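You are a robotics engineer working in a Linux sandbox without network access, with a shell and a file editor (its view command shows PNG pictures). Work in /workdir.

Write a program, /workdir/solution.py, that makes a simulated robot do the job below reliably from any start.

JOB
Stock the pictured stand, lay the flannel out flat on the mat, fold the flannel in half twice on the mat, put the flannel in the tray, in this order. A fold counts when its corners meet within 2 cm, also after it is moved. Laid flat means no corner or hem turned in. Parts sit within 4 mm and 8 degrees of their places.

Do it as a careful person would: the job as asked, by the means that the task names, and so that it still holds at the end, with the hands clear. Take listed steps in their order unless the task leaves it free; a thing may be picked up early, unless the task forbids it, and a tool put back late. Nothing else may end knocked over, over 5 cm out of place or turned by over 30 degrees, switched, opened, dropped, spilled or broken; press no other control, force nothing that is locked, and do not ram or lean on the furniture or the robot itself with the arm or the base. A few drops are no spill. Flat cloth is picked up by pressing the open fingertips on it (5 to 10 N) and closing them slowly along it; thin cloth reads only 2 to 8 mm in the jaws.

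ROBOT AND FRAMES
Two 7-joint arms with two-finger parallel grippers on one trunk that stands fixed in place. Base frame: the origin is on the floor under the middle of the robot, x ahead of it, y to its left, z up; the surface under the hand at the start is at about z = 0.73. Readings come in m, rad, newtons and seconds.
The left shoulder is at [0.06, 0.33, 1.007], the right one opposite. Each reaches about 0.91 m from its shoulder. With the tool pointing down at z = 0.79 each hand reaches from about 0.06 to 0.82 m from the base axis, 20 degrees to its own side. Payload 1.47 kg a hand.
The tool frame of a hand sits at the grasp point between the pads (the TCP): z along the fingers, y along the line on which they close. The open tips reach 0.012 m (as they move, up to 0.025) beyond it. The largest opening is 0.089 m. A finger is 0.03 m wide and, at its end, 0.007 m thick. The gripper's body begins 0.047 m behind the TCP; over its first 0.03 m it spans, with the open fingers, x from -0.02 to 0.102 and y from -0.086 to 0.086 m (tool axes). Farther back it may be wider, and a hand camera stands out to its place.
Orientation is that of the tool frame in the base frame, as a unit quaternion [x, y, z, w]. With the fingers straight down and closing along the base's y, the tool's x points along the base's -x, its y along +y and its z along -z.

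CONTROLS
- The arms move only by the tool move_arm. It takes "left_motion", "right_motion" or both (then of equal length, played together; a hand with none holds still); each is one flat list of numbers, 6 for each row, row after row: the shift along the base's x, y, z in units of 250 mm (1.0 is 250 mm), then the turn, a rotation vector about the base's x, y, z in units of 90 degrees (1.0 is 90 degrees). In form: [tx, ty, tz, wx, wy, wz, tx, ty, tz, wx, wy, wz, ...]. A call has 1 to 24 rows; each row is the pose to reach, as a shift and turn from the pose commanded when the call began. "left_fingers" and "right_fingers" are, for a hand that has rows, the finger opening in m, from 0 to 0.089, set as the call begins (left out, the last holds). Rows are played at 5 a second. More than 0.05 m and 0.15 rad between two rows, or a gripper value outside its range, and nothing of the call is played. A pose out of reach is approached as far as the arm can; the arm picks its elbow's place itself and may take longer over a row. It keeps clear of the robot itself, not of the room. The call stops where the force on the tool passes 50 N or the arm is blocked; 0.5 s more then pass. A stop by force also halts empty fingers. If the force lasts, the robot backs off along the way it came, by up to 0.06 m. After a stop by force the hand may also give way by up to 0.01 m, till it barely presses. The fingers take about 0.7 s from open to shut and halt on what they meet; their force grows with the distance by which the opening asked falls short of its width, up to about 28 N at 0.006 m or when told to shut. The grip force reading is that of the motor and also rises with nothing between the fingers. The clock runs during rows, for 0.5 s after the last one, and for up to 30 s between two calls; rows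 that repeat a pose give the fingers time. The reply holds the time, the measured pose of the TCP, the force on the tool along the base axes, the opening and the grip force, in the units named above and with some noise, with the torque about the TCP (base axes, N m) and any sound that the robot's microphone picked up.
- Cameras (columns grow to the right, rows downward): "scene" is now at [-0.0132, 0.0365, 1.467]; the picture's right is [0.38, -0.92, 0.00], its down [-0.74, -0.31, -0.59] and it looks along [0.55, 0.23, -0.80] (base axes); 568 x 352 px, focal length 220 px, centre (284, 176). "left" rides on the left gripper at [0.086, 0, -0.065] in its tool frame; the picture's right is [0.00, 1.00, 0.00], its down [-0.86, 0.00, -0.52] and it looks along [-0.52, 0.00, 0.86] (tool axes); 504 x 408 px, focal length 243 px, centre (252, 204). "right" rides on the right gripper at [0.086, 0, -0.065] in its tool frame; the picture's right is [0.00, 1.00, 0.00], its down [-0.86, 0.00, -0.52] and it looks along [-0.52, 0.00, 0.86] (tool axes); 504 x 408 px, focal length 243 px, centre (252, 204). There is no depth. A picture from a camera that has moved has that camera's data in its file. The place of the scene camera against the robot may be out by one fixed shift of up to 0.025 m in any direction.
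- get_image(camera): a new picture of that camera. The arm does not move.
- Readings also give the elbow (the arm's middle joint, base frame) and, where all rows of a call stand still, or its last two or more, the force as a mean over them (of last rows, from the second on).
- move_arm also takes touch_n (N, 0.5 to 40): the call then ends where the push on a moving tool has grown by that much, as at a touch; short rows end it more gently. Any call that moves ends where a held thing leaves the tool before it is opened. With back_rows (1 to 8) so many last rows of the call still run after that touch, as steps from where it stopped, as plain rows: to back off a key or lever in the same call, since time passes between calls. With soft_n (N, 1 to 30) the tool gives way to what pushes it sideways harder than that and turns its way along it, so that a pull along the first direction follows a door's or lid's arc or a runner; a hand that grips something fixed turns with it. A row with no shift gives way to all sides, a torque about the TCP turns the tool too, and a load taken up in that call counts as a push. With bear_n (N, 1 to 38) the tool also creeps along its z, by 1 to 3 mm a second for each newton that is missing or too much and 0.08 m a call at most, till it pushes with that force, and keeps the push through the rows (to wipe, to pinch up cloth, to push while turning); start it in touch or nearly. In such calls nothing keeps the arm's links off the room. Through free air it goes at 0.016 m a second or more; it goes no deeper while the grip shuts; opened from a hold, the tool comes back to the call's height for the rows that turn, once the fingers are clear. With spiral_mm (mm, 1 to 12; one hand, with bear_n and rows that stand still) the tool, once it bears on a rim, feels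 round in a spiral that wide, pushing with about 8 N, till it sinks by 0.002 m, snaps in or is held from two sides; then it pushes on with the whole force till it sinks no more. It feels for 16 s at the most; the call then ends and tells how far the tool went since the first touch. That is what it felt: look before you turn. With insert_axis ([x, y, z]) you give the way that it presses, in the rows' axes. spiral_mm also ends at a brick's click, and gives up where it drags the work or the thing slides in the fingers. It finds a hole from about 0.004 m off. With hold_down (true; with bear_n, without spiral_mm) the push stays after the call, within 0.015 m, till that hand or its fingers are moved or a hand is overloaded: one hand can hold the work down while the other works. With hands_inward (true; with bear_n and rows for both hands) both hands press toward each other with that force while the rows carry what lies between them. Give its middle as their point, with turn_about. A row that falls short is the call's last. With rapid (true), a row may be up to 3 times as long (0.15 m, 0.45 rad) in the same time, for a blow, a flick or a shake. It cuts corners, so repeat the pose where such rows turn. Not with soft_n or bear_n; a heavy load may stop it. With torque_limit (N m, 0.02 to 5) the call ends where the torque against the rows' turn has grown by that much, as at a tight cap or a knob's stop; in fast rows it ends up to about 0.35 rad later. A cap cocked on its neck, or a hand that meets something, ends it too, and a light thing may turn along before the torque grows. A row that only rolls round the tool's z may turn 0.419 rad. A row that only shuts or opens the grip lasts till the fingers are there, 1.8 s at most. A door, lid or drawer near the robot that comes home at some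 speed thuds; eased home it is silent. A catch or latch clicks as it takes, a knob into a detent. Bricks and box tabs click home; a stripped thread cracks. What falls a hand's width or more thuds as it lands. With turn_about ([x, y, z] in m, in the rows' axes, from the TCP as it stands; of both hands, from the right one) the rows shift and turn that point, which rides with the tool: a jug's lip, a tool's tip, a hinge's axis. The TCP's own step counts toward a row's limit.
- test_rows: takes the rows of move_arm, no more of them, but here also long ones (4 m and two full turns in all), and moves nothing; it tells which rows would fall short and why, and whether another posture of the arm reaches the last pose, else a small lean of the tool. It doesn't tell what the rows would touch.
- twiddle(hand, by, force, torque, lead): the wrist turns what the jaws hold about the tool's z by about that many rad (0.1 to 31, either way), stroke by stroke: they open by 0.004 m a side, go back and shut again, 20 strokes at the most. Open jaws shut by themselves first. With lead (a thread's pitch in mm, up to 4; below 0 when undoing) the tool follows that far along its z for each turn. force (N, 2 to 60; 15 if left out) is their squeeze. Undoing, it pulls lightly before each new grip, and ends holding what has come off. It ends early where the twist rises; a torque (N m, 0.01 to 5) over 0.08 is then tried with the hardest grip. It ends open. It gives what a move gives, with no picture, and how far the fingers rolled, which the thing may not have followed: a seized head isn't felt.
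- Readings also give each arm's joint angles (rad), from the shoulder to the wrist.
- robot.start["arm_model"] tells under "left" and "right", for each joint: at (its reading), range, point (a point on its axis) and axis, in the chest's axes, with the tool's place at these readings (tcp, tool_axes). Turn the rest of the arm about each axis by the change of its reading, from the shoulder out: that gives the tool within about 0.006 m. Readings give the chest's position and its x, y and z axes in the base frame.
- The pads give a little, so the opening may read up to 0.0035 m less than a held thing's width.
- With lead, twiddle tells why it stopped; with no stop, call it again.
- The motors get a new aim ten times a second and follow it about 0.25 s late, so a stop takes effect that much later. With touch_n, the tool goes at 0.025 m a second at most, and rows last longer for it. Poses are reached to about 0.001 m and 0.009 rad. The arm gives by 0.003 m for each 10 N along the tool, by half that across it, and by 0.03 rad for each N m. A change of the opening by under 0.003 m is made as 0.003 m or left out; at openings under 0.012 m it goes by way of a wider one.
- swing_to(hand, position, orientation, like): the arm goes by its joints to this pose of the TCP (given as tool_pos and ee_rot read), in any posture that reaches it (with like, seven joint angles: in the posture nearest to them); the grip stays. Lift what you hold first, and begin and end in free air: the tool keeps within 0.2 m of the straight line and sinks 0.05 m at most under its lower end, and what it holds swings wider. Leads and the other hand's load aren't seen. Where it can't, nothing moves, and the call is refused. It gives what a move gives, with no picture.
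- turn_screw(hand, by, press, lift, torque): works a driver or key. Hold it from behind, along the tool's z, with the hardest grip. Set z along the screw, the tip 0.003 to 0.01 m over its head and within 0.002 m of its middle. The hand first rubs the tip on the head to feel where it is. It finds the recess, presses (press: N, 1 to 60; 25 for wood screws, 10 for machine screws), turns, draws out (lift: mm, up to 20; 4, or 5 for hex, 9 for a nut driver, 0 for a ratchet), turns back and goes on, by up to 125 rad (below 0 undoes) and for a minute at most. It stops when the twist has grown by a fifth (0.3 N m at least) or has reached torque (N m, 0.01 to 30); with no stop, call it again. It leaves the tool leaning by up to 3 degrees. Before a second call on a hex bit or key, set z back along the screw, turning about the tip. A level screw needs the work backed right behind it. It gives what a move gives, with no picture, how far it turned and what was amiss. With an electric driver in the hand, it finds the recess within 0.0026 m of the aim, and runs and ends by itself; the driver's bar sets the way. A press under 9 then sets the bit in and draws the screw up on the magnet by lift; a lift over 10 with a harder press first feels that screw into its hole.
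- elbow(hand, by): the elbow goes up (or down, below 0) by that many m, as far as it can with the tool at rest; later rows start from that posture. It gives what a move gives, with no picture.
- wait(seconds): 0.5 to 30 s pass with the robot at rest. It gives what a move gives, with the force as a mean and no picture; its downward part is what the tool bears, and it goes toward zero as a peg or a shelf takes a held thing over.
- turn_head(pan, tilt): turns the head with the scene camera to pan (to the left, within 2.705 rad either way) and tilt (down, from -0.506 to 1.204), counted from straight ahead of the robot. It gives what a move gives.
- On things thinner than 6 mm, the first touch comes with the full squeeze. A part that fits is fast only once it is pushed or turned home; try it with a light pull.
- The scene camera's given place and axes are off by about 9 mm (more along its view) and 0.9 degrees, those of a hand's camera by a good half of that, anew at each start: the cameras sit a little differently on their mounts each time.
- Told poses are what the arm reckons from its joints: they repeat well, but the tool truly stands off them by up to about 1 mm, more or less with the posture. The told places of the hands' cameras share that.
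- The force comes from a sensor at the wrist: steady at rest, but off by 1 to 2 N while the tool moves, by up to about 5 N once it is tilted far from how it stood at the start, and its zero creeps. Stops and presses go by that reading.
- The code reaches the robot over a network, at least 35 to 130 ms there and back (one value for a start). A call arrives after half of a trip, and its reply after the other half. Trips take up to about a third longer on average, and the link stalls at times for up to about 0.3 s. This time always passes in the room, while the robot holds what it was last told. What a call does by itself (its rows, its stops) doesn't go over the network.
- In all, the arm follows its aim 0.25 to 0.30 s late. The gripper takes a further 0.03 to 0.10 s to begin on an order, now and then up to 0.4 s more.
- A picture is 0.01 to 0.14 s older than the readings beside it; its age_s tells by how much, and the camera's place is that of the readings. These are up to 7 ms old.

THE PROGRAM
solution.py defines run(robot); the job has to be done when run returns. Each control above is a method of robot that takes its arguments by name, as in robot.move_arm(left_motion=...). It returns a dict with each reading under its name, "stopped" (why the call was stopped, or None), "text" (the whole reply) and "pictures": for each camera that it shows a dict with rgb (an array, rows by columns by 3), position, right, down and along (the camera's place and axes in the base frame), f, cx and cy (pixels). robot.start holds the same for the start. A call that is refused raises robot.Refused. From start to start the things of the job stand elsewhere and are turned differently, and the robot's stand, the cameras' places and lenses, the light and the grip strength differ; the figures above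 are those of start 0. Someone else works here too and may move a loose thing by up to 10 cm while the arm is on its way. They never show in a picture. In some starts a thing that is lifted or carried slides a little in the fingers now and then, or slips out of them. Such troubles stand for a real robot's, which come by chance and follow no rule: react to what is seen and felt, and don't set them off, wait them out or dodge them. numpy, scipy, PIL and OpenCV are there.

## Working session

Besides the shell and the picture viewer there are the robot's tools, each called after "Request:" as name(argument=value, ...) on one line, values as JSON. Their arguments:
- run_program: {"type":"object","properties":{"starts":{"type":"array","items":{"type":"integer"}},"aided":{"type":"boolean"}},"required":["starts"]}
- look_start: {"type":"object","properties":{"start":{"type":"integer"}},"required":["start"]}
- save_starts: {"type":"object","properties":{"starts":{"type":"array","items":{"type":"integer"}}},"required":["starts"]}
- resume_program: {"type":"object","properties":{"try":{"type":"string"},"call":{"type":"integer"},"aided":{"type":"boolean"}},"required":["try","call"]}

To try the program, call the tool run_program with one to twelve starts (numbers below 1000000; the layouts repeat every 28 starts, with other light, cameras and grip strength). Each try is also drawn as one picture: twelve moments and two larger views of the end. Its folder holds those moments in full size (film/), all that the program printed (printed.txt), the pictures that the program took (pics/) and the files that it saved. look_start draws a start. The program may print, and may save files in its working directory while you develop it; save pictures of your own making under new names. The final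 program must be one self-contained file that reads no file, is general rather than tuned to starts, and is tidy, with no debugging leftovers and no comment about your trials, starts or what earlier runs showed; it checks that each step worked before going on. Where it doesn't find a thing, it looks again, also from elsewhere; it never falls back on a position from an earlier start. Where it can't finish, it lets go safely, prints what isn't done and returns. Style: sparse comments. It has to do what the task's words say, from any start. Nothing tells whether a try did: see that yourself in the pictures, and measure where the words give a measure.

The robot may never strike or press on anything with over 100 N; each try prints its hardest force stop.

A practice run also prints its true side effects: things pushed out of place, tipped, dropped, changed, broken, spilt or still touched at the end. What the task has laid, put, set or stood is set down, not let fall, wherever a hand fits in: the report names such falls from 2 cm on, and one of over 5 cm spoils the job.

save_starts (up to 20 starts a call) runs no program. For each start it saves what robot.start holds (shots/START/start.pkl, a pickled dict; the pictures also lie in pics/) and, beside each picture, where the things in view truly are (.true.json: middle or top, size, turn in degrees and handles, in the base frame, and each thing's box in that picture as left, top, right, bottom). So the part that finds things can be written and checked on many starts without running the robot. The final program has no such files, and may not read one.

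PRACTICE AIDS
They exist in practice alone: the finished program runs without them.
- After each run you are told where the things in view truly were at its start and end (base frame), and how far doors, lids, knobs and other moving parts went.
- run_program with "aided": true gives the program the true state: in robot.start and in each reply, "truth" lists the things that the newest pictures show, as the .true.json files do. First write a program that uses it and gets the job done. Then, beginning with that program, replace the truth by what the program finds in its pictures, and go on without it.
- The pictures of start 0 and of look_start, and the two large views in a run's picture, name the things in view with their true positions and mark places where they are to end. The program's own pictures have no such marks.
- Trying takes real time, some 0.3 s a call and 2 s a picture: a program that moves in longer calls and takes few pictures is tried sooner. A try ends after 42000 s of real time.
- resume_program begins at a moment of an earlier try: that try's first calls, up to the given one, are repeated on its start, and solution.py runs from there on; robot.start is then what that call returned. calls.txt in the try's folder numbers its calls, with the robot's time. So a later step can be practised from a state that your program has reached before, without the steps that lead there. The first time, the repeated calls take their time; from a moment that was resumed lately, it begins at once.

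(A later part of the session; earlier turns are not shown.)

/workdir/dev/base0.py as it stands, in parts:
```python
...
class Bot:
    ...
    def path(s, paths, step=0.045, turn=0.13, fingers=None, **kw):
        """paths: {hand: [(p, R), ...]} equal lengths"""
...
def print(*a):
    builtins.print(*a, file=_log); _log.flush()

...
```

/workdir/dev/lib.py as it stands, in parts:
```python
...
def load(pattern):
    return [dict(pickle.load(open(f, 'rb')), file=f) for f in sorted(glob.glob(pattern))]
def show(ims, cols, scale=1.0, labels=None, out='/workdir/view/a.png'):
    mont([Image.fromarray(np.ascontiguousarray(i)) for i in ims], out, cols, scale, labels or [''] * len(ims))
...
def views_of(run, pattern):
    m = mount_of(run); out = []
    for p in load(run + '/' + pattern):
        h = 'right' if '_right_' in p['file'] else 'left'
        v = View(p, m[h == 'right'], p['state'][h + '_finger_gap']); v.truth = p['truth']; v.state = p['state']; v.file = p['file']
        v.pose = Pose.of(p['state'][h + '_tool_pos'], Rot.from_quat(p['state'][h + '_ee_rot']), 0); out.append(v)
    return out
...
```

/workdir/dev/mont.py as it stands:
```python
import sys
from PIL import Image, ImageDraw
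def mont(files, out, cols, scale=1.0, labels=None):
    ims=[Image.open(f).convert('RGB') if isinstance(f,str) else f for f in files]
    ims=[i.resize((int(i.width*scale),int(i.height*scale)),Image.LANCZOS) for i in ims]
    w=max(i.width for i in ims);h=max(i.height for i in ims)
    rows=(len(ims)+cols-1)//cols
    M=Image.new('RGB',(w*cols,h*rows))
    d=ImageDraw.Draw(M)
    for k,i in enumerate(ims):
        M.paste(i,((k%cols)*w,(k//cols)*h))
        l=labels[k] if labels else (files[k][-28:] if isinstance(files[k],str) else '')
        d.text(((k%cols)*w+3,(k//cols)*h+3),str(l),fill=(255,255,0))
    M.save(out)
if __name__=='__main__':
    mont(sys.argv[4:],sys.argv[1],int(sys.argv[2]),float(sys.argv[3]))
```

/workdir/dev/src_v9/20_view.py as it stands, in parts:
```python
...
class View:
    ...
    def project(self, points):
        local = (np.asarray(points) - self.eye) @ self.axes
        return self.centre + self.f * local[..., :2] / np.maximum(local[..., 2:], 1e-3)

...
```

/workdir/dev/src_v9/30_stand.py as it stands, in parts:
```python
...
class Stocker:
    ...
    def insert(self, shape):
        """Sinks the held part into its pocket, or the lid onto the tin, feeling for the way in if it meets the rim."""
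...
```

```bash
cd /workdir; cat src/40_outline.py; cat dev/devtools.py
```

```text
# ---------------------------------------------------------------- seeing the flannel

Tip = namedtuple("Tip", "p index angle ways")


def purple(view):
    """Above 0 where a pixel has the flannel's colour."""
    _, red, green = view.tones.transpose(2, 0, 1)
    return np.minimum(red - green - 0.4, 3 * np.minimum(-green - 0.1, red + 0.03))


def crossing(first, second):
    """Where the lines through two runs of points cross."""
    normals = [np.linalg.svd(points - points.mean(0))[2][1] for points in (first, second)]
    return np.linalg.lstsq(normals, [normal @ points.mean(0) for normal, points in zip(normals, (first, second))], rcond=None)[0]


class Outline:
    """The flannel's outline on the table as one picture shows it, counter-clockwise."""
    STEP = 0.002

    def __init__(self, view, middle, size, height):
        self.view, self.plan = view, Plan(middle, size, 0.0012, TABLE + height)
        image, seen = self.plan.draw(view, purple(view))
        labels, count = ndimage.label(ndimage.binary_opening((image > 0) & seen, iterations=1))
        sizes = np.bincount(labels.ravel(), minlength=2)[1:]
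        self.mask = ndimage.binary_fill_holes(labels == np.argmax(sizes) + 1)
        self.area, self.tips = self.mask.sum() * self.plan.cell ** 2, []
        self.found = self.whole = self.area > 0.0008
        if self.found:
            self.trace(cv2.distanceTransform(np.pad(seen[1:-1, 1:-1], 1).astype(np.uint8), cv2.DIST_L2, 3) * self.plan.cell)

    def trace(self, margin):
        pixels = max(cv2.findContours(self.mask.astype(np.uint8), cv2.RETR_EXTERNAL, cv2.CHAIN_APPROX_NONE)[0], key=len)[:, 0]
        points = ndimage.gaussian_filter1d(self.plan.place(pixels), 1.0, axis=0, mode="wrap")
        points = points if cv2.contourArea(points.astype(np.float32), True) > 0 else points[::-1]
        run = vec(0, np.cumsum(norm(np.roll(points, -1, 0) - points)))
        self.points = np.column_stack([np.interp(np.arange(0, run[-1], self.STEP), run, vec(column, column[0])) for column in points.T])
        self.inside = self.plan.places[self.mask][::7]
        self.middle = self.inside.mean(0)
        open_view = sample(margin, self.plan.pixel(self.points)[None])[0] > 0.005
        self.whole, self.seen = open_view.all(), open_view
        ahead, behind = (np.roll(self.points, -k, 0) - self.points for k in (14, -14))
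        angles = (angle_of(behind.T) - angle_of(ahead.T)) % (2 * PI)
        sharpest = (angles == ndimage.minimum_filter1d(angles, 15, mode="wrap")) & ndimage.minimum_filter1d(open_view, 15, mode="wrap")
        self.tips = [self.tip_at(index, angles[index]) for index in np.flatnonzero(sharpest & (angles < 2.5))]

    def tip_at(self, index, angle):
        legs = {side: self.points[(index + side * np.arange(3, 18)) % len(self.points)] for side in (1, -1)}
        p, sharp = self.points[index], crossing(*legs.values())
        p = sharp if norm(sharp - p) < 0.005 else p
        return Tip(p, index, angle, {side: unit(leg[6:].mean(0) - p) for side, leg in legs.items()})

    def covers(self, place):
        return sample(self.mask.astype(np.uint8), self.plan.pixel(place)[None, None])[0, 0] > 0

    @cached_property
    def box(self):
        """The corners of the smallest rectangle round the outline: near left, near right, far right, far left."""
        corners = cv2.boxPoints(cv2.minAreaRect(self.points.astype(np.float32))).astype(float)
        corners = corners[np.argsort(angle_of((corners - self.middle).T))]
        return np.roll(corners, -np.argmax([unit(corners[k] - corners[(k + 1) % 4]) @ heading(1.4) for k in range(4)]), 0)

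    @cached_property
    def corners(self):
        return np.array([self.tip_at(np.argmin(norm(self.points - corner)), PI / 2).p for corner in self.box])

    @property
    def size(self):
        """The width and the length of that rectangle, as the robot faces it."""
        return norm(self.box[1:3] - self.box[:2])

    def unevenness(self):
        """By how much the outline falls short of the flat flannel's, in m."""
        sides, diagonals = norm(np.roll(self.corners, -1, 0) - self.corners), norm(self.corners[:2] - self.corners[2:])
        return max(SIDE - sides.min(), 1.414 * SIDE - diagonals.mean(), SIDE - self.area / SIDE)

    def beside(self, side, shares):
        """The points of the outline at these shares of the way along a side: 0 near, 1 right, 2 far, 3 left."""
        start, end = self.box[side % 4], self.box[(side + 1) % 4]
        return self.points[[np.argmin(norm(self.points - start - share * (end - start))) for share in shares]]

    @cached_property
    def frame(self):
        """Where the lines of the four sides cross."""
        sides = [self.beside(side, np.linspace(0.1, 0.9, 25)) for side in range(4)]
        return np.array([crossing(sides[k - 1], sides[k]) for k in range(4)])

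    def shear(self):
        """By how much the right side is ahead of the left one, either way."""
        return np.ptp(norm(self.frame[:2] - self.frame[2:])) / 1.414

    def bluntness(self):
        """How much is missing of each corner."""
        return np.array([((corner - self.points) @ unit(corner - self.middle)).min() for corner in self.frame])

    def midline(self, side):
        """The points of a side and of the opposite one that lie halfway between the other two."""
        shares = np.linspace(0.08, 0.24, 9)
        inner = np.array([(self.beside(side + 1, run) + self.beside(side + 3, 1 - run)).mean(0) / 2 for run in (shares, 1 - shares)])
        way = unit(inner[1] - inner[0])
        return np.array([inner[0] + way * ((self.beside(side + k, (0.45, 0.5, 0.55)).mean(0) - inner[0]) @ way) for k in (0, 2)])

    def crease_ends(self):
        """The ends of the near side, left and right; stray corners further back do not shift them."""
        near, shares = self.beside(0, np.linspace(0.1, 0.9, 25)), np.linspace(0.1, 0.35, 12)
        along = np.linalg.svd(near - near.mean(0))[2][0]
        return np.array([near.mean(0) + along * ((side.mean(0) - near.mean(0)) @ along) for side in (self.beside(3, 1 - shares), self.beside(1, shares))])

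    def curl(self, corner, view):
        """About how high a corner stands: by that much it seems to stick out in a low view from over the cloth."""
        low = Outline(view, corner, 0.34, self.plan.z - TABLE)
        points = low.points[low.seen] if low.found else np.zeros((0, 2))
        beyond = np.array([-cv2.pointPolygonTest(self.points.astype(np.float32), tuple(point), True) for point in points])
        tip, hems = beyond[norm(points - corner) < 0.035], beyond[np.abs(norm(points - corner) - 0.09) < 0.03]
        return tip.max() - np.median(hems) if len(tip) and len(hems) else 0.0

    def is_folded(self, width, length, leeway):
        """Whether it is a rectangle of this size; layers that do not meet make it larger and leave its corners empty."""
        excess = self.size - [width, length] - 0.002
        return bool((np.abs(excess) < 0.0095 + leeway).all() and self.area > (0.962 - 4 * leeway) * self.size.prod())

    def open_side(self):
        """The ends of the side at which a strip or a packet unfolds; none if it is neither."""
        return self.box[1:3] if self.is_folded(SIDE / 2, SIDE, 0.035) else self.box[2:] if self.is_folded(SIDE / 2, SIDE / 2, 0.025) else []

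    def outermost(self, place, way):
        """The point of the outline near a place that sticks out most along a way."""
        offsets = self.points - place
        return self.points[np.argmax(offsets @ way - 8 * norm(offsets) ** 2)]

    def unmoved(self, views):
        """Whether new pictures show each side of the outline where it was."""
        ahead = np.roll(self.points, -4, 0) - np.roll(self.points, 4, 0)
        inward = 0.008 * left_of(ahead.T).T / norm(ahead)[:, None]
        seen, agrees = np.zeros((2, len(ahead)), bool)
        for view in views:
            inner, outer = (view.project(np.insert(self.points + side * inward, 2, self.plan.z, 1)) for side in (1, -1))
            shown = view.shows(inner) & view.shows(outer)
            seen |= shown
            agrees |= shown & (sample(purple(view), inner[None])[0] > 0) & (sample(purple(view), outer[None])[0] < 0)
        sides = [seen & (inward @ unit(a - b) > 0.006) for a, b in zip(self.box, np.roll(self.box, 1, 0))]
        dbg("unmoved", [(side.sum(), agrees[side].sum()) for side in sides])
        return all(agrees[side].mean() > 0.4 for side in sides if side.sum() > 20)

    def tip_near(self, place, into):
        """The nearest tip from which the cloth lies the way into; None if there is none."""
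        tips = [tip for tip in self.tips if norm(tip.p - place) < 0.03 and tip.angle < 2.2 and unit(tip.ways[1] + tip.ways[-1]) @ unit(into) > 0.6]
        return min(tips, key=lambda tip: norm(tip.p - place)).p if tips else None

    def hems(self):
        """Pairs of tips that may be the two ends of a hem, the likeliest first, each with a cost."""
        found, count, spread = [], len(self.points), rises(self.area / SIDE ** 2, 0.35, 0.7)
        for a, b in itertools.permutations(self.tips, 2):
            length = norm(b.p - a.p)
            if (b.index - a.index) % count < 0.55 * count and 0.1 < length < SIDE + 0.02:
                outside = np.mean((self.inside - a.p) @ left_of(unit(b.p - a.p)) < -0.004)
                blunt = sum(2 * rises(tip.angle, 1.7, 2.5) + 0.8 * abs(tip.angle - 0.6 - spread) for tip in (a, b))
                found.append((blunt + 14 * outside + abs(SIDE - length) * (4 + 14 * spread) + 25 * max(0, 0.16 - length), a, b))
        return sorted(found, key=lambda hem: hem[0])

# ---- development only
import builtins, os, pickle, time
np.set_printoptions(precision=4, suppress=True, linewidth=200)
START = int(os.getcwd().split('start')[-1].split('_')[0]) if 'start' in os.getcwd() else 0
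_log = open('log.txt', 'w') if 'runs' in os.getcwd() else None
def print(*a):
    builtins.print(*a, file=_log, flush=True)
TRUTH = {}
class Spy:
    """Logs calls and saves pictures."""
    STD = ('tool_pos', 'ee_rot', 'wrist_force', 'moment', 'finger_gap', 'finger_force', 'joint angles', 'elbow:', 'mean force', 'joints allow', 'chest', 'head pan', 'stops so far')
    def __init__(s, robot):
        s.r = robot; s.start = robot.start; s.Refused = robot.Refused; s.n = 0; s.last = robot.start; s.calls = open('trace.txt', 'w')
        TRUTH.update({t['name']: t for t in robot.start.get('truth', [])})
    def __getattr__(s, name):
        def call(**k):
            import sys
            f = sys._getframe(1); chain = []
            while f and len(chain) < 6:
                if f.f_code.co_name not in ('play', 'move', 'go', 'stay', 'look', '<module>', '<dictcomp>', '<listcomp>'): chain.append(f.f_code.co_name)
                if f.f_code.co_name == 'run': break
                f = f.f_back
            r = getattr(s.r, name)(**k); s.n += 1
            TRUTH.update({t['name']: t for t in r.get('truth', [])})
            extra = [l for l in r['text'].split('\n') if not l.startswith('t:') and not any(x in l[:32] for x in s.STD) and l != 'taken']
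            if name == 'get_image':
                p = r['pictures'][k['camera']]
                pickle.dump({**p, 'truth': {t['name']: t for t in r.get('truth', [])}, 'state': {a: b for a, b in s.last.items() if a not in ('pictures', 'truth', 'text')}, 'by': chain}, open('p%03d_%s_%s.pkl' % (s.n, k['camera'], chain[0]), 'wb'))
                line = k['camera']
            elif 't' in r:
                s.last = r
                line = 't=%.1f ' % r['t'] + str({a: b for a, b in k.items() if 'motion' not in a})
                for h in HANDS:
                    if h + '_motion' in k or k.get('hand') == h:
                        line += ' | %s %s F%s g%s/%s J%s' % (h[0], r[h + '_tool_pos'], r.get(h + '_mean force', r[h + '_wrist_force']), r[h + '_finger_gap'], r[h + '_finger_force'], np.round(r[h + '_joint angles'], 1).tolist())
            else: line = ''
            s.calls.write('%d %s %s %s %s\n' % (s.n, '<'.join(chain[:3]), name, line, extra or '')); s.calls.flush()
            if name != 'test_rows' and any(('out of reach' in l or 'passed its limit' in l or 'blocked' in l) for l in extra): print('!!', s.n, chain[:2], str(extra)[:200])
            return r
        return call

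NAMES = {'stand': 'polishing stand', 'tin': 'wax tin', 'lid': 'wax tin lid', 'block': 'buffing block', 'rouge': 'rouge bar', 'board': 'polishing board'}
def against_truth(t):
    T = TRUTH.get(NAMES.get(t.shape.name, t.shape.name))
    if not T: return ''
    return '[%s t%.1f/%d%s]' % (((t.p - T.get('centre', T.get('top'))) * 1000).round(1), np.degrees(t.tilt), T.get('tilt', 0),
                                '' if t.shape.form == 'disc' else ' y%.1f' % wrap(np.degrees(t.yaw) - T['yaw'], 0, 90))
def errors(bench):
    return '\n'.join('%s %.2f %s' % (s.name, t.score, against_truth(t)) for s, t in bench.things.items())
def cloth_truth():
    t = TRUTH.get('flannel')
    if not t: return ''
    c = np.array(t['own_corners']); worst = 1000 * max(norm(a - b) for a in c for b in c)
    pairs = sorted(1000 * norm(c[i] - c[j]) for i in range(4) for j in range(i))[:2]
    return 'open %s top %s %s own %s' % (t['lies_open'], t['top_z'], 'ALL %.0f' % worst if worst < 90 else 'PAIRS %.0f %.0f' % tuple(pairs) if pairs[1] < 60 else '', ' '.join('%d,%d,%d' % tuple(np.round((np.array(c) - [0, 0, .73]) * 1000)) for c in t['own_corners']))
dbg = print
def dbg_look(folder, tag, hands=None):
    if not TRUTH: return
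    def call():
        for h in (hands or sorted(folder.holding) or HANDS): folder.rig.look(h)
    call.__code__ = call.__code__.replace(co_name='dbg' + tag)
    call()
    print(tag, cloth_truth(), [folder.rig.pose(h).point([0, 0, .0255]) for h in sorted(folder.holding)], [folder.rig.gap(h) for h in sorted(folder.holding)])
def corner_truth(p):
    t = TRUTH.get('flannel')
    if not t: return ''
    c = np.array(t['own_corners']); k = np.argmin(norm(c[:, :2] - p))
    return 'c%d%s' % (k, np.round((c[k] - vec(p, TABLE)) * 1000).astype(int).tolist())
```

```bash
cd /workdir; for d in runs/060_*; do echo "== $d"; grep -E "^(fold1|fold2|stow)" $d/printed.txt; done
```

```text
== runs/060_start420
fold1 g2.3,2.3 o0.50 P11,12 z1,10,1,1 >2 t=531
fold2 g3.6 Q4 slid in36/30 dy31/30 g9.2 shut in35/30 dy29/28 g4.3 hang[132, 145, 150, 129] dx[127, 137, 136, 113] dy[-28, -17, -21, -30] v01 o0.26 A27 z4,3,1,3 >3 t=619
stow g4.0,4.0 hang[133, 152, 152, 146] dx[128, 146, 142, 131] dy[-21, -6, -20, -21] v0 o0.27 A23 z10,5,7,9 >4 t=697
== runs/060_start421
fold1 g2.4,2.4 o0.52 P5,12 z2,1,1,7 >2 t=367
fold2 g3.5 Q1 slid in39/33 dy29/26 g9.7 shut in37/34 dy14/11 g4.4 hang[129, 134, 135, 122] dx[130, 132, 129, 110] dy[-29, -27, -32, -35] v11 o0.27 A23 z7,5,4,7 >3 t=452
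stow g4.0,6.4 hang[134, 140, 144, 140] dx[128, 134, 133, 127] dy[-7, -2, -20, -17] v0 o0.28 A18 z13,13,14,10 >4 t=523
== runs/060_start422
fold1 g2.3,2.3 o0.50 P4,15 z2,13,1,1 >2 t=315
fold2 g3.7 Q2 slid in44/42 dy32/33 g10.3 shut in44/42 dy31/31 g5.3 hang[128, 132, 138, 121] dx[125, 127, 129, 111] dy[-26, -24, -24, -28] v11 o0.27 A18 z4,1,1,3 >3 t=397
stow g4.4,4.4 hang[134, 143, 146, 144] dx[130, 135, 137, 129] dy[-9, -7, -13, -9] v1 o0.26 A8 z10,5,7,8 >4 t=472
== runs/060_start425
fold1 g2.3,2.3 o0.53 P5,16 z2,13,1,1 >2 t=291
fold2 g3.6 Q1 slid in29/26 dy31/31 g9.2 shut in27/23 dy31/32 g4.0 hang[144, 152, 155, 135] dx[146, 150, 148, 130] dy[-17, -13, -16, -19] v11 o0.26 A21 z4,1,1,2 >3 t=377
stow g4.3,4.9 hang[132, 136, 139, 147] dx[115, 118, 115, 123] dy[-56, -56, -62, -50] v1 o0.27 A15 z10,5,7,8 >4 t=450
== runs/060_start426
fold1 g2.3,2.3 o0.52 P6,12 z1,1,4,6 >2 t=353
fold2 g4.3 Q2 slid in43/38 dy32/28 g9.5 shut in44/37 dy30/28 g4.3 hang[131, 138, 143, 120] dx[126, 132, 130, 109] dy[-28, -21, -24, -29] v01 o0.27 A26 z3,2,1,6 >3 t=442
stow g4.3,4.0 hang[132, 149, 151, 132] dx[132, 147, 146, 127] dy[-12, 2, -5, -10] v0 o0.28 A23 z10,7,5,9 >4 t=513
== runs/060_start428
fold1 g2.4,2.4 o0.49 P15,16 z14,1,1,15 >2 t=429
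fold2 g4.1 Q4 slid in38/34 dy25/24 g9.2 shut in37/34 dy23/22 g4.3 hang[128, 135, 135, 127] dx[122, 126, 123, 116] dy[-24, -27, -26, -30] v11 o0.26 A18 z1,1,2,17 >3 t=513
stow g4.1,5.7 hang[136, 151, 152, 148] dx[130, 141, 142, 135] dy[-20, -21, -23, -25] v1 o0.26 A21 z5,5,7,22 >4 t=584
== runs/060_start429
fold1 g2.4,2.4 o0.50 P5,8 z8,5,3,1 >2 t=566
fold2 g4.1 Q1 slid in32/30 dy29/30 g8.8 shut in35/34 dy24/24 g4.8 hang[134, 139, 139, 137] dx[134, 136, 134, 127] dy[-27, -25, -29, -24] v11 o0.27 A13 z12,1,2,4 >3 t=652
stow g4.1,13.3 o0.25 A11 z11,1,3,4 >3 t=695
stow g3.7,6.8 hang[131, 140, 142, 141] dx[130, 136, 135, 133] dy[-11, -8, -15, -7] v1 o0.26 A10 z14,5,6,9 >4 t=773
== runs/060_start431
fold1 g2.3,2.3 o0.50 P7,10 z10,1,3,4 >2 t=364
fold2 g3.6 Q3 slid in50/51 dy34/34 g9.2 shut in45/48 dy35/34 g4.9 hang[128, 143, 142, 138] dx[133, 138, 136, 128] dy[-22, -23, -19, -25] v11 o0.27 A11 z1,2,6,10 >3 t=451
stow g4.9,5.6 hang[137, 151, 150, 148] dx[138, 146, 144, 138] dy[3, 3, 4, 0] v1 o0.27 A9 z5,6,10,12 >4 t=525
== runs/060_start435
fold1 g2.3,2.3 o0.50 P9,11 z11,1,1,4 >2 t=294
fold2 g3.6 Q3 slid in49/49 dy34/33 g9.2 shut in49/49 dy32/31 g4.0 hang[133, 150, 146, 132] dx[130, 143, 137, 123] dy[-25, -23, -23, -27] v11 o0.27 A21 z1,1,3,6 >3 t=378
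stow g4.3,4.9 hang[139, 152, 151, 146] dx[127, 134, 130, 121] dy[-27, -29, -38, -34] v1 o0.27 A14 z5,7,9,10 >4 t=447
== runs/060_start438
fold1 g2.5,2.5 o0.53 P7,8 z7,5,1,1 >2 t=288
fold2 g3.6 Q2 slid in44/43 dy34/33 g10.4 shut in43/41 dy34/33 g4.7 hang[127, 133, 136, 124] dx[125, 127, 127, 110] dy[-25, -24, -27, -28] v11 o0.26 A20 z12,1,4,6 >3 t=366
stow g3.6,6.1 hang[140, 149, 150, 149] dx[130, 135, 134, 127] dy[-7, -6, -14, -8] v1 o0.26 A10 z16,7,10,12 >4 t=436
== runs/060_start440
fold1 g2.3,2.3 o0.52 P5,14 z1,4,1,1 >2 t=597
fold2 g3.6 Q4 slid in35/27 dy33/33 g8.8 shut in35/27 dy29/31 g3.9 hang[134, 148, 152, 128] dx[130, 143, 143, 113] dy[-26, -15, -17, -18] v01 o0.26 A30 z14,10,14,14 >3 t=684
stow g3.6,3.9 hang[132, 152, 152, 131] dx[132, 149, 147, 123] dy[-1, 16, 5, 4] v0 o0.27 A29 z18,13,19,19 >4 t=756
== runs/060_start443
fold1 g2.3,2.3 o0.52 P8,21 z2,17,1,1 >2 t=281
fold2 g3.6 Q3 slid in53/51 dy36/35 g9.2 shut in48/50 dy37/34 g4.0 hang[137, 144, 147, 125] dx[129, 134, 132, 112] dy[-27, -19, -23, -27] v11 o0.27 A24 z4,1,1,2 >3 t=366
stow g4.0,4.4 hang[134, 152, 152, 146] dx[130, 142, 141, 133] dy[5, 26, 14, 16] v1 o0.27 A23 z8,5,7,8 >4 t=439
```

```bash
cd /workdir; for d in runs/060_*; do echo "== $d"; grep -E "^(flat)" $d/printed.txt | cut -c1-170; done; cat dev/tagpics.py; cat dev/lib.py | head -60
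```

```text
== runs/060_start420
flat 3.5 g2.6 g2.6 o0.86  z3,13,1,1 >0 t=147
flat 1.2 g3.3 g2.6 o0.92  z10,12,1,1 >0 t=225
flat 1.1 g2.6 g2.6 curl2.4shear3.2c0[-3,0,2]b10 o1.00  z2,3,12,10 >0 t=313
flat 0.5 g2.6 g2.0 curl7.6shear8.8c1[-3,6,9]b3 o1.00  z10,9,1,1 >0 t=395
flat 0.7 g2.3 g2.6 curl2.4shear4.0c0[1,3,1]b3 o1.00  z1,9,11,5 >1 t=483
== runs/060_start421
flat 2.3 g2.0 g3.5 o0.86  z1,1,1,6 >0 t=172
flat 2.2 g2.9 g2.9 curl14.6shear0.7c3[-10,0,14]b5 o0.99  z12,15,1,14 >0 t=247
flat 0.9 g2.9 g2.9 curl3.5shear1.7c0[-1,1,1]b6 o0.98  z1,1,9,5 >1 t=321
== runs/060_start422
flat 2.8 g2.1 g2.8 curl3.7shear12.5c1[-2,2,5]b6 o0.98  z1,5,1,1 >0 t=192
flat 0.7 g2.8 g2.8 curl0.3shear2.6c0[-2,2,1]b4 o0.98  z1,9,11,11 >1 t=268
== runs/060_start425
flat 2.7 g1.6 g2.9 curl3.4shear11.0c1[-2,3,4]b7 o0.98  z3,4,1,1 >0 t=164
flat 0.5 g2.9 g2.9 curl1.9shear0.9c0[-2,4,1]b3 o0.99  z1,9,11,11 >1 t=240
== runs/060_start426
flat 2.0 g1.6 g3.2 o0.86  z1,4,1,1 >0 t=158
flat 3.6 g2.9 g2.0 o0.96  z10,28,4,12 >0 t=232
flat 1.7 g2.9 g2.9 curl0.4shear2.9c0[0,0,1]b5 o1.00  z1,17,6,4 >1 t=307
== runs/060_start428
flat 2.4 g1.6 g3.5 o0.82  z1,5,1,1 >0 t=160
flat 2.1 g2.7 g2.7 curl8.5shear5.1c3[-8,4,12]b9 o1.00  z8,10,5,12 >0 t=233
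flat 1.8 g2.4 g2.7 o1.00  z1,2,1,5 >0 t=306
flat 1.7 g2.7 g2.4 curl8.5shear1.6c3[-7,7,11]b4 o1.00  z15,15,9,11 >1 t=383
== runs/060_start429
flat 2.2 o0.18  z15,1,1,1 >0 t=136
flat 2.3 g4.1 g2.7 o0.63  z13,4,2,-8 >0 t=210
flat 2.6 g2.7 o0.64  z12,3,3,-4 >0 t=246
flat 3.5 g2.7 o0.65  z12,3,4,-4 >0 t=282
flat 3.6 g2.7 g2.7 o0.95  z3,12,8,12 >0 t=357
flat 0.7 g3.1 g2.7 curl8.0shear6.1c1[-3,4,10]b7 o0.97  z6,10,5,1 >0 t=439
flat 0.2 g2.7 g2.0 curl2.9shear6.3c0[1,4,1]b5 o1.00  z1,1,11,10 >1 t=519
== runs/060_start431
flat 5.7 g0.0 g1.6 o0.21  z7,1,1,4 >0 t=175
flat 2.2 g12.4 g3.6 o0.76  z1,8,1,2 >0 t=242
flat 2.0 g2.9 g2.9 curl4.8shear2.0c3[-3,-2,4]b3 o1.00  z10,9,1,4 >1 t=318
== runs/060_start435
flat 2.4 g1.6 g2.9 o0.83  z1,9,1,31 >0 t=175
flat 1.7 g2.9 g2.9 curl2.6shear3.1c3[3,-1,1]b4 o0.98  z9,9,1,1 >1 t=245
== runs/060_start438
flat 2.7 g3.6 g2.9 o0.73  z1,4,1,13 >0 t=166
flat 1.6 g2.9 g2.9 curl0.6shear6.1c0[0,2,1]b9 o1.00  z1,1,10,6 >1 t=243
== runs/060_start440
flat 2.2 g1.6 g3.6 o0.85  z2,1,1,1 >0 t=157
flat 1.6 g2.9 g3.1 o0.88  z1,18,7,11 >0 t=232
flat 0.8 g2.9 g2.9 curl9.5shear5.8c1[-12,5,13]b14 o0.98  z13,13,3,8 >0 t=306
flat 2.6 g2.3 g11.2 curl3.0shear1.5c0[-1,-1,1]b10 o1.00  z1,1,9,5 >0 t=383
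flat 0.7 g2.9 g2.9 curl9.0shear2.8c1[-5,6,12]b11 o1.00  z15,12,1,8 >0 t=466
flat 2.2 g2.9 g2.9 curl2.4shear2.7c0[-1,1,1]b9 o1.00  z1,1,12,4 >1 t=548
== runs/060_start443
flat 3.0 g1.6 g2.9 curl3.9shear13.8c1[-3,3,5]b6 o0.96  z1,5,1,1 >0 t=165
flat 0.7 g2.9 g2.3 curl4.5shear5.9c0[-2,1,1]b4 o0.99  z1,15,13,11 >1 t=236
"""tagpics.py cols scale x0 y0 x1 y1 run hand tag by [starts]: first-per-run pictures with a tag"""
import sys; sys.path.insert(0,'/workdir/dev')
from lib import *
cols,scale=int(sys.argv[1]),float(sys.argv[2]); box=list(map(int,sys.argv[3:7])); run,hand,tag,by=sys.argv[7:11]; ims=[];lab=[]
for d in sorted(glob.glob('/workdir/runs/%s_*'%run)):
    if sys.argv[11:] and d.split('start')[-1] not in sys.argv[11:]: continue
    for p in load(d+'/p*_%s_dbg%s.pkl'%(hand,tag)):
        if by!='-' and by not in p['by']: continue
        im=p['rgb'][box[1]:box[3],box[0]:box[2]].astype(np.float32)/255
        ims.append(np.ascontiguousarray((np.clip(im*1.2,0,1)**0.7*255).astype(np.uint8)[::-1,::-1])); lab.append(d[-3:]+' '+p['file'].split('/')[-1][1:4])
print(len(ims)); show(ims[:30],cols,scale,lab[:30])
"""Loads src/*.py into this namespace for offline work."""
import glob, pickle, sys, time
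for _f in sorted(glob.glob('/workdir/src/*.py')):
    exec(compile(open(_f).read(), _f, 'exec'))
np.set_printoptions(precision=4, suppress=True, linewidth=200)
from PIL import Image
sys.path.insert(0, '/workdir/dev')
from mont import mont
def load(pattern):
    return [dict(pickle.load(open(f, 'rb')), file=f) for f in sorted(glob.glob(pattern))]
def show(ims, cols, scale=1.0, labels=None, out='/workdir/view/a.png'):
    mont([Image.fromarray(np.ascontiguousarray(i)) for i in ims], out, cols, scale, labels or [''] * len(ims))
NAMES = {'stand': 'polishing stand', 'tin': 'wax tin', 'lid': 'wax tin lid', 'block': 'buffing block', 'rouge': 'rouge bar', 'board': 'polishing board'}
def overlay(view, things, half=60, zoom=3, centre=None, ):
    c = view.project(things[0].p if centre is None else centre).round()
    im = cv2.resize(cv2.getRectSubPix(view.rgb, (2 * half + 1, 2 * half + 1), tuple(c)), None, fx=zoom, fy=zoom, interpolation=cv2.INTER_CUBIC)
    for t in things:
        for q in t.edges_in(view)[1]:
            q = (q - c + half + .5) * zoom - .5
            cv2.circle(im, (int(round(q[0] * 8)), int(round(q[1] * 8))), 8, (0, 255, 255), -1, cv2.LINE_AA, 3)
    return im
def tilt_deg(t): return np.degrees(np.arccos(np.clip(t.axis[2], -1, 1)))
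def yaw_deg(t): return np.degrees(angle_of(t.rot.apply([1, 0, 0])))
def layout(s):
    import json
    T = {}
    for f in glob.glob('/workdir/shots/%d/**/*.true.json' % (s % 28), recursive=True):
        t = json.load(open(f)); t = t if isinstance(t, list) else t.get('things', t)
        T.update({x['name']: x for x in t})
    return T
def against_truth(t): return ""
import re
def mount_of(run):
    t = open(run + '/log.txt').read()
    return [np.array(eval(x)) for x in re.findall(r"array\((\[[^]]*\])\)", t[t.index('wall'):].split('\n')[0])]
def views_of(run, pattern):
    m = mount_of(run); out = []
    for p in load(run + '/' + pattern):
        h = 'right' if '_right_' in p['file'] else 'left'
        v = View(p, m[h == 'right'], p['state'][h + '_finger_gap']); v.truth = p['truth']; v.state = p['state']; v.file = p['file']
        v.pose = Pose.of(p['state'][h + '_tool_pos'], Rot.from_quat(p['state'][h + '_ee_rot']), 0); out.append(v)
    return out
def true_thing(shape, truth):
    t = truth[NAMES[shape.name]]
    return Thing(shape, t['centre'], turned(np.radians(t['yaw']))), t['tilt']
def cloth_truth(): return ''
def corner_truth(p): return ''
def dbg(*a): pass
def dbg_look(*a): pass
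```

```bash
cd /workdir; ls runs/060_start426 | tail -50; python3 dev/tagpics.py 4 1.3 120 110 390 400 060 right shut take_layers 2>&1 | tail -1; python3 dev/tagpics.py 4 1.3 120 110 390 400 060 right shut _layers
```

```text
p150_left_view_of.pkl
p153_left_take_tip.pkl
p161_left_dbgshut.pkl
p169_right_take_tip.pkl
p177_right_dbgshut.pkl
p182_left_dbghang.pkl
p183_right_dbghang.pkl
p193_left_view_of.pkl
p196_left_view_of.pkl
p204_left_take_both.pkl
p205_right_take_both.pkl
p213_left_dbgshut.pkl
p214_right_dbgshut.pkl
p217_left_dbghigh.pkl
p218_right_dbghigh.pkl
p221_left_dbgdown.pkl
p222_right_dbgdown.pkl
p229_left_view_of.pkl
p237_left_take_both.pkl
p238_right_take_both.pkl
p246_left_dbgshut.pkl
p250_right_dbglift.pkl
p254_right_dbgslid.pkl
p256_right_dbglow.pkl
p258_right_dbgshut.pkl
p260_left_dbghigh.pkl
p261_right_dbghigh.pkl
p264_left_dbgdown.pkl
p265_right_dbgdown.pkl
p273_left_view_of.pkl
p279_right_view_of.pkl
p282_right_view_of.pkl
p287_right_view_of.pkl
p294_left_take_both.pkl
p295_right_take_both.pkl
p303_left_dbgshut.pkl
p304_right_dbgshut.pkl
p308_left_stow.pkl
p309_right_stow.pkl
p310_left_dbghigh.pkl
p311_right_dbghigh.pkl
p314_left_dbgdown.pkl
p315_right_dbgdown.pkl
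p326_right_view_of.pkl
p330_right_view_of.pkl
p333_right_view_of.pkl
pics
printed.txt
solution.py
trace.txt
ValueError: max() iterable argument is empty
12
```

View /workdir/view/a.png

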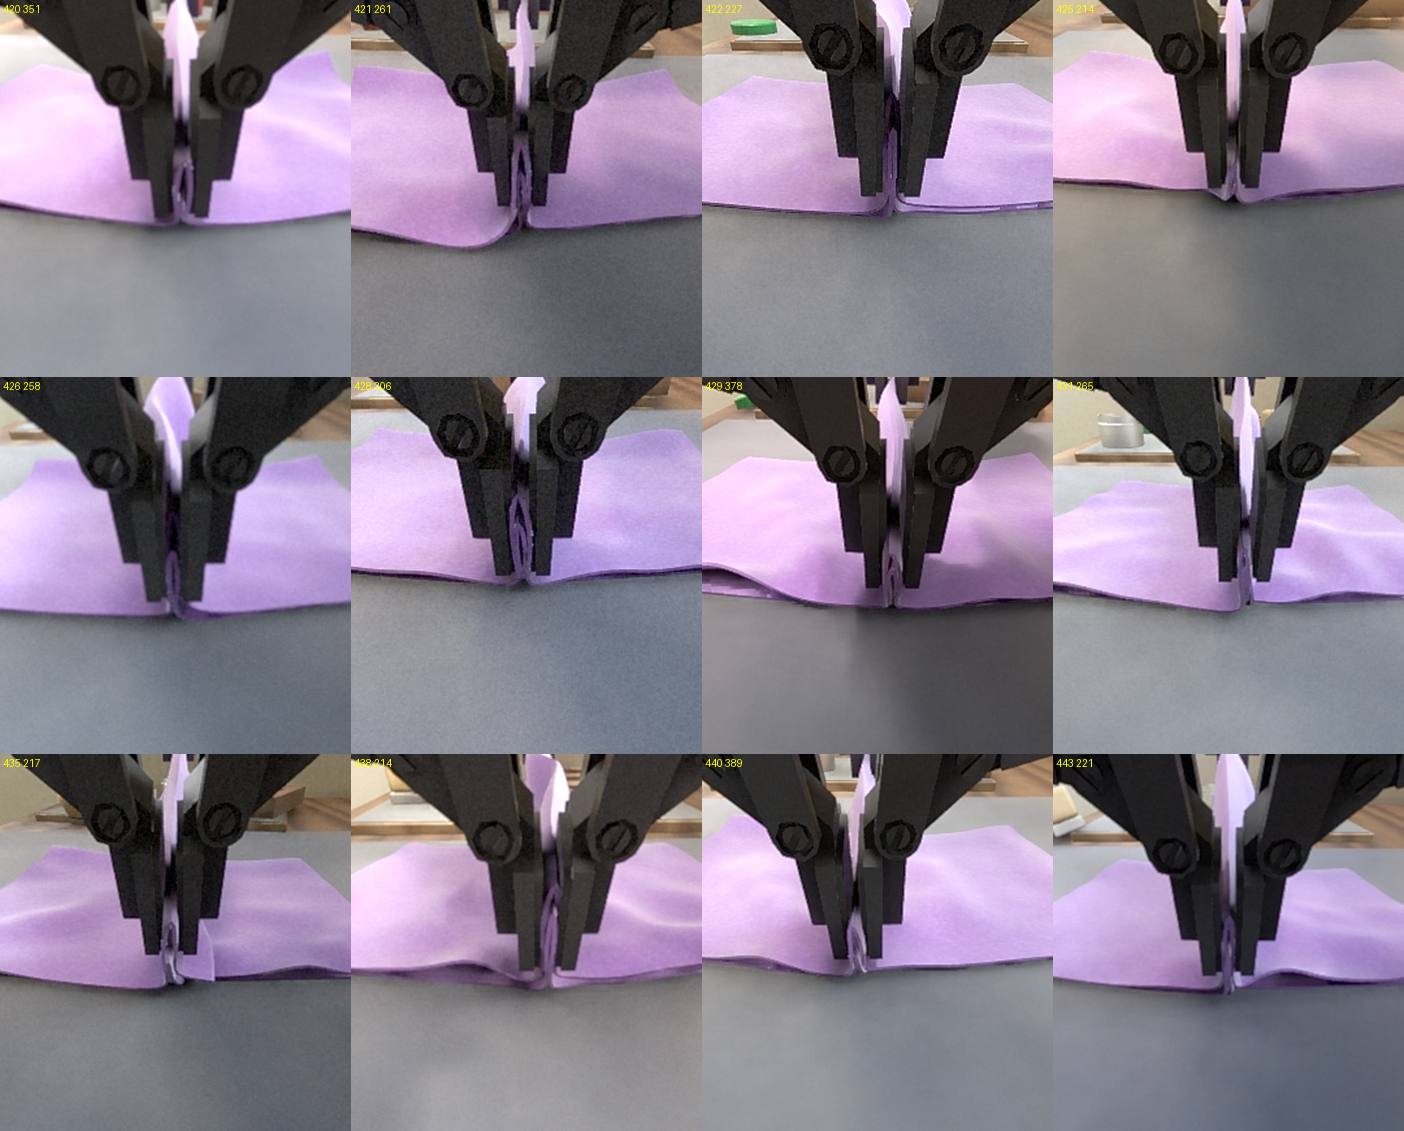

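```bash
cd /workdir; cat > dev/q1.py <<'EOF'
import sys; sys.path.insert(0,'/workdir/dev')
from lib import *
for d in sorted(glob.glob('/workdir/runs/%s_*'%sys.argv[1])):
    P=load(d+'/p*.pkl')
    # order from the flat before the first fold
    i=[k for k,p in enumerate(P) if 'first_fold' in p['by']]
    if not i: continue
    c=np.array(P[i[0]-1]['truth']['flannel']['own_corners']) if 'flannel' in P[i[0]-1]['truth'] else np.array(P[i[0]]['truth']['flannel']['own_corners'])
    o=[int(np.argmax(c @ w)) for w in ([1, -1, 0], [1, 1, 0], [-1, 1, 0], [-1, -1, 0])]
    print(d[-3:], 'order',o,'flat z',np.round((c[o,2]-.73)*1000).astype(int))
    for p in P[i[0]:]:
        t=p['truth'].get('flannel')
        f=p['file'].split('/')[-1]
        if not t or not ('right_dbghigh' in f or 'right_dbgdown' in f or 'left_view_of' in f or 'right_view_of' in f and 'look' in p['by']): continue
        c=np.array(t['own_corners'])[o]
        e=np.round((c-c[1])*1000).astype(int)
        print('   %-26s'%f[:-4], 'x',e[:,0],'y',e[:,1],'z',np.round((c[:,2]-.73)*1000).astype(int))
EOF
python3 dev/q1.py 060
```

```text
420 order [0, 3, 2, 1] flat z [ 1  5 11  9]
   p311_right_dbghigh         x [   2    0 -332 -325] y [ -4   0  14 -18] z [38 42 36 39]
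   p315_right_dbgdown         x [   3    0 -338 -332] y [-12   0  -5  -9] z [ 1  1  1 10]
   p322_left_view_of          x [   3    0 -338 -331] y [-11   0  -4  -8] z [ 1  1  1 10]
   p354_right_dbghigh         x [  3   0  -2 -22] y [-14   0  -4 -10] z [50 37 32 53]
   p358_right_dbgdown         x [-10   0  -1 -24] y [-11   0  -4 -13] z [4 3 1 3]
   p366_left_view_of          x [ -9   0   0 -24] y [-11   0  -4 -12] z [4 3 1 3]
   p403_right_dbghigh         x [  0   0  -3 -19] y [-16   0 -14 -12] z [51 32 32 38]
   p407_right_dbgdown         x [-18   0  -4 -15] y [-15   0 -14 -15] z [9 8 7 5]
421 order [0, 1, 2, 3] flat z [1 1 9 5]
   p220_right_dbghigh         x [   4    0 -325 -322] y [-3  0 17 -6] z [38 38 40 40]
   p224_right_dbgdown         x [   1    0 -336 -328] y [-5  0  5 -2] z [2 1 1 7]
   p231_left_view_of          x [   1    0 -336 -328] y [-5  0  5 -2] z [2 1 1 7]
   p264_right_dbghigh         x [  0   0  -6 -21] y [-4  0 -7 -8] z [54 49 48 61]
   p268_right_dbgdown         x [ -2   0  -3 -22] y [-2  0 -5 -8] z [7 6 5 7]
   p276_left_view_of          x [ -2   0  -3 -21] y [-2  0 -6 -8] z [7 5 4 7]
   p313_right_dbghigh         x [ -2   0  -1 -16] y [ -8   0 -18 -13] z [56 50 46 50]
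   p317_right_dbgdown         x [-6  0 -1 -7] y [ -5   0 -18 -15] z [13 13 14 11]
422 order [0, 3, 2, 1] flat z [ 1 11 11  9]
   p187_right_dbghigh         x [   9    0 -324 -320] y [-23   0   2 -29] z [38 40 36 39]
   p191_right_dbgdown         x [   2    0 -338 -329] y [-3  0 -2 -3] z [ 2  1  1 13]
   p198_left_view_of          x [   3    0 -337 -328] y [-3  0 -3 -3] z [ 2  1  1 13]
   p230_right_dbghigh         x [ 12   0  -2 -18] y [-2  0 -1 -2] z [53 49 43 60]
   p234_right_dbgdown         x [ -2   0   2 -16] y [-2  0  0 -4] z [4 3 1 1]
   p242_left_view_of          x [ -2   0   2 -16] y [-1  0  0 -4] z [4 3 1 1]
   p280_right_dbghigh         x [ 12   0  -1 -16] y [-3  0 -7  0] z [50 41 38 40]
   p284_right_dbgdown         x [-5  0  2 -6] y [-2  0 -6 -2] z [10  8  7  5]
425 order [0, 3, 2, 1] flat z [ 1 11 11  9]
   p174_right_dbghigh         x [   9    0 -326 -319] y [-12   0  12 -24] z [37 37 38 37]
   p178_right_dbgdown         x [   4    0 -337 -327] y [-2  0  1 -1] z [ 2  1  1 13]
   p185_left_view_of          x [   4    0 -337 -327] y [-2  0  1 -1] z [ 2  1  1 13]
   p217_right_dbghigh         x [ 10   0  -3 -17] y [-7  0 -4 -7] z [37 29 26 46]
   p221_right_dbgdown         x [ -4   0  -2 -20] y [-4  0 -3 -6] z [4 2 1 1]
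   p229_left_view_of          x [ -4   0  -1 -20] y [-4  0 -3 -6] z [4 2 1 1]
   p267_right_dbghigh         x [11  0 -6 -9] y [-6  0 -6 14] z [58 54 51 43]
   p271_right_dbgdown         x [-3  0 -3  5] y [ 0  0 -6  6] z [10  8  7  5]
426 order [0, 1, 2, 3] flat z [ 1 17  6  4]
   p218_right_dbghigh         x [   5    0 -329 -321] y [-15   0   1 -23] z [35 48 39 46]
   p222_right_dbgdown         x [   5    0 -333 -327] y [-10   0   1   0] z [1 1 4 6]
   p229_left_view_of          x [   5    0 -333 -327] y [-11   0   1   0] z [1 1 4 6]
   p261_right_dbghigh         x [ 10   0  -2 -17] y [-13   0  -9  -7] z [50 43 38 61]
   p265_right_dbgdown         x [ -6   0  -2 -23] y [-7  0 -3 -8] z [3 2 1 6]
   p273_left_view_of          x [ -6   0  -2 -24] y [-6  0 -3 -8] z [3 2 1 6]
   p311_right_dbghigh         x [ 15   0  -3 -16] y [-16   0  -9  -8] z [58 41 39 58]
   p315_right_dbgdown         x [-15   0  -1 -20] y [-14   0  -7 -12] z [10  7  5  9]
428 order [3, 2, 1, 0] flat z [11  9 15 15]
   p266_right_dbghigh         x [  -6    0 -326 -326] y [-19   0  21 -10] z [47 39 41 36]
   p270_right_dbgdown         x [  -6    0 -334 -332] y [-1  0  5 -2] z [16  1  1 14]
   p277_left_view_of          x [  -6    0 -334 -331] y [-2  0  5 -3] z [15  1  1 14]
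   p309_right_dbghigh         x [ 14   0  -2 -20] y [ 0  0  0 -3] z [55 48 48 56]
   p313_right_dbgdown         x [ -4   0  -3 -10] y [ 3  0  1 -3] z [17  3  1  1]
   p321_left_view_of          x [ -4   0  -3 -10] y [ 3  0  1 -3] z [17  2  1  1]
   p359_right_dbghigh         x [ 12   0  -2 -18] y [-6  0 -3 -3] z [48 33 32 36]
   p363_right_dbgdown         x [-11   0   1  -6] y [ 1  0 -2 -4] z [21  7  5  5]
429 order [0, 3, 2, 1] flat z [ 1 10 11  1]
   p338_right_dbghigh         x [   0    0 -332 -329] y [ -9   0  -1 -21] z [40 43 38 42]
   p342_right_dbgdown         x [  -1    0 -337 -333] y [-3  0 -4 -1] z [8 1 3 5]
   p349_left_view_of          x [  -1    0 -337 -333] y [-3  0 -4 -1] z [8 1 3 5]
   p381_right_dbghigh         x [  6   0  -3 -16] y [-5  0 -6  2] z [48 43 43 45]
   p385_right_dbgdown         x [-2  0 -2 -9] y [-2  0 -4  1] z [12  4  3  1]
   p393_left_view_of          x [-1  0 -1 -8] y [-1  0 -3  2] z [12  4  2  1]
   p435_left_view_of          x [-3  0 -1 -8] y [ 0  0 -4  1] z [11  4  3  1]
   p464_right_dbghigh         x [ 6  0 -3 -9] y [-5  0 -8  1] z [52 43 41 42]
   p468_right_dbgdown         x [-6  0 -1 -3] y [-3  0 -7  1] z [14  8  6  5]
431 order [3, 2, 1, 0] flat z [ 4  1  9 10]
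   p225_right_dbghigh         x [ -11    0 -330 -334] y [-16   0  19 -12] z [42 38 40 38]
   p229_right_dbgdown         x [  -7    0 -337 -340] y [0 0 5 2] z [ 6  3  1 10]
   p236_left_view_of          x [  -7    0 -337 -340] y [0 0 5 2] z [ 4  3  1 10]
   p268_right_dbghigh         x [ 11   0 -18 -34] y [-4  0  0 -4] z [59 44 45 49]
   p272_right_dbgdown         x [ -5   0  -2 -10] y [ 1  0  4 -2] z [10  6  2  1]
   p280_left_view_of          x [ -5   0  -2 -10] y [ 1  0  4 -2] z [10  6  2  1]
   p319_right_dbghigh         x [  7   0 -11 -24] y [-4  0 -1 -3] z [46 32 33 35]
   p323_right_dbgdown         x [-8  0 -2 -8] y [ 0  0  1 -3] z [13 10  6  5]
435 order [3, 2, 1, 0] flat z [1 1 9 9]
   p177_right_dbghigh         x [ -12    0 -332 -326] y [ -6   0   8 -24] z [47 38 38 39]
   p181_right_dbgdown         x [  -7    0 -338 -333] y [-1  0  7  4] z [ 4  1  1 11]
   p188_left_view_of          x [  -8    0 -337 -333] y [-1  0  7  4] z [ 4  1  1 11]
   p220_right_dbghigh         x [  2   0  -9 -20] y [-4  0 -3 -6] z [48 31 35 49]
   p224_right_dbgdown         x [-13   0  -6 -20] y [-2  0  0 -4] z [6 3 1 1]
   p232_left_view_of          x [-13   0  -6 -21] y [-2  0  0 -4] z [6 3 1 1]
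   p269_right_dbghigh         x [  0   0  -7 -20] y [ 2  0 -9 -3] z [51 38 39 44]
   p273_right_dbgdown         x [ -7   0  -4 -13] y [ 2  0 -9 -5] z [10  9  7  5]
438 order [0, 3, 2, 1] flat z [ 1  6 10  1]
   p174_right_dbghigh         x [  11    0 -323 -321] y [-9  0 22  1] z [39 42 36 44]
   p178_right_dbgdown         x [   1    0 -337 -332] y [-4  0 -2  2] z [6 1 1 5]
   p185_left_view_of          x [   1    0 -337 -332] y [-4  0 -2  2] z [7 1 1 5]
   p217_right_dbghigh         x [  6   0 -10 -22] y [-5  0 -6 -3] z [56 50 47 59]
   p221_right_dbgdown         x [ -2   0   0 -17] y [-1  0 -3 -4] z [13  7  5  1]
   p229_left_view_of          x [ -1   0   0 -17] y [-1  0 -3 -4] z [12  6  4  1]
   p268_right_dbghigh         x [  2   0 -11 -19] y [ -4   0 -10  -1] z [43 34 33 34]
   p272_right_dbgdown         x [-5  0 -1 -8] y [-1  0 -8 -2] z [15 11 10  7]
440 order [0, 3, 2, 1] flat z [ 1  4 12  1]
   p348_right_dbghigh         x [   3    0 -325 -319] y [-5  0 36 -4] z [36 38 43 48]
   p352_right_dbgdown         x [   4    0 -337 -324] y [-3  0  3  7] z [1 1 1 4]
   p359_left_view_of          x [   4    0 -337 -324] y [-3  0  4  8] z [1 1 1 4]
   p392_right_dbghigh         x [ -5   0  -3 -18] y [-12   0  -3   1] z [49 35 31 55]
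   p396_right_dbgdown         x [-13   0   0 -30] y [-11   0  -2  -3] z [14 15 14 10]
   p404_left_view_of          x [-12   0   0 -30] y [-10   0  -2  -2] z [14 14 14 10]
   p441_right_dbghigh         x [ -1   0   1 -17] y [-13   0  -8  -6] z [52 32 32 53]
   p445_right_dbgdown         x [-17   0  -2 -26] y [-17   0 -11 -12] z [18 19 19 13]
443 order [0, 3, 2, 1] flat z [ 1 11 13 15]
   p180_right_dbghigh         x [  12    0 -321 -316] y [-20   0  18 -19] z [40 42 38 42]
   p184_right_dbgdown         x [   7    0 -338 -324] y [-4  0  1  1] z [ 2  1  1 17]
   p191_left_view_of          x [   7    0 -338 -324] y [-4  0  1  0] z [ 2  1  1 17]
   p224_right_dbghigh         x [  9   0  -4 -26] y [-9  0 -5 -4] z [44 37 34 56]
   p228_right_dbgdown         x [ -5   0  -2 -22] y [-8  0 -4 -8] z [4 2 1 1]
   p236_left_view_of          x [ -5   0  -2 -22] y [-8  0 -4 -9] z [4 2 1 1]
   p274_right_dbghigh         x [  9   0   0 -19] y [-17   0 -11  -9] z [55 37 37 43]
   p278_right_dbgdown         x [-12   0  -1  -9] y [-21   0 -12 -10] z [9 8 7 5]
```

```bash
cd /workdir; cat > dev/q2.py <<'EOF'
import sys; sys.path.insert(0,'/workdir/dev')
from lib import *
ims=[];lab=[]
which=int(sys.argv[2])
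for d in sorted(glob.glob('/workdir/runs/%s_*'%sys.argv[1])):
    V=views_of(d,'p*_right_view_of.pkl')
    P=load(d+'/p*_right_view_of.pkl')
    V=[v for v,p in zip(V,P) if 'extra_views' in p['by']]
    for v in V[which:which+2]:
        c=np.array(v.truth['flannel']['own_corners'])
        m=v.project(c.mean(0)).round()
        im=cv2.resize(cv2.getRectSubPix(v.rgb,(101,101),tuple(m)),None,fx=3,fy=3,interpolation=cv2.INTER_CUBIC)
        im=(np.clip(im/255.*1.15,0,1)**0.75*255).astype(np.uint8)
        for k,q in enumerate(v.project(c)):
            q=(q-m+50.5)*3-.5
            cv2.circle(im,(int(q[0]),int(q[1])),2,[(255,0,0),(0,255,0),(0,0,255),(255,255,0)][k],-1)
        ims.append(im); lab.append(d[-3:])
show(ims,6,0.85,lab)
EOF
python3 dev/q2.py 060 0
```

```text
(no output)
```

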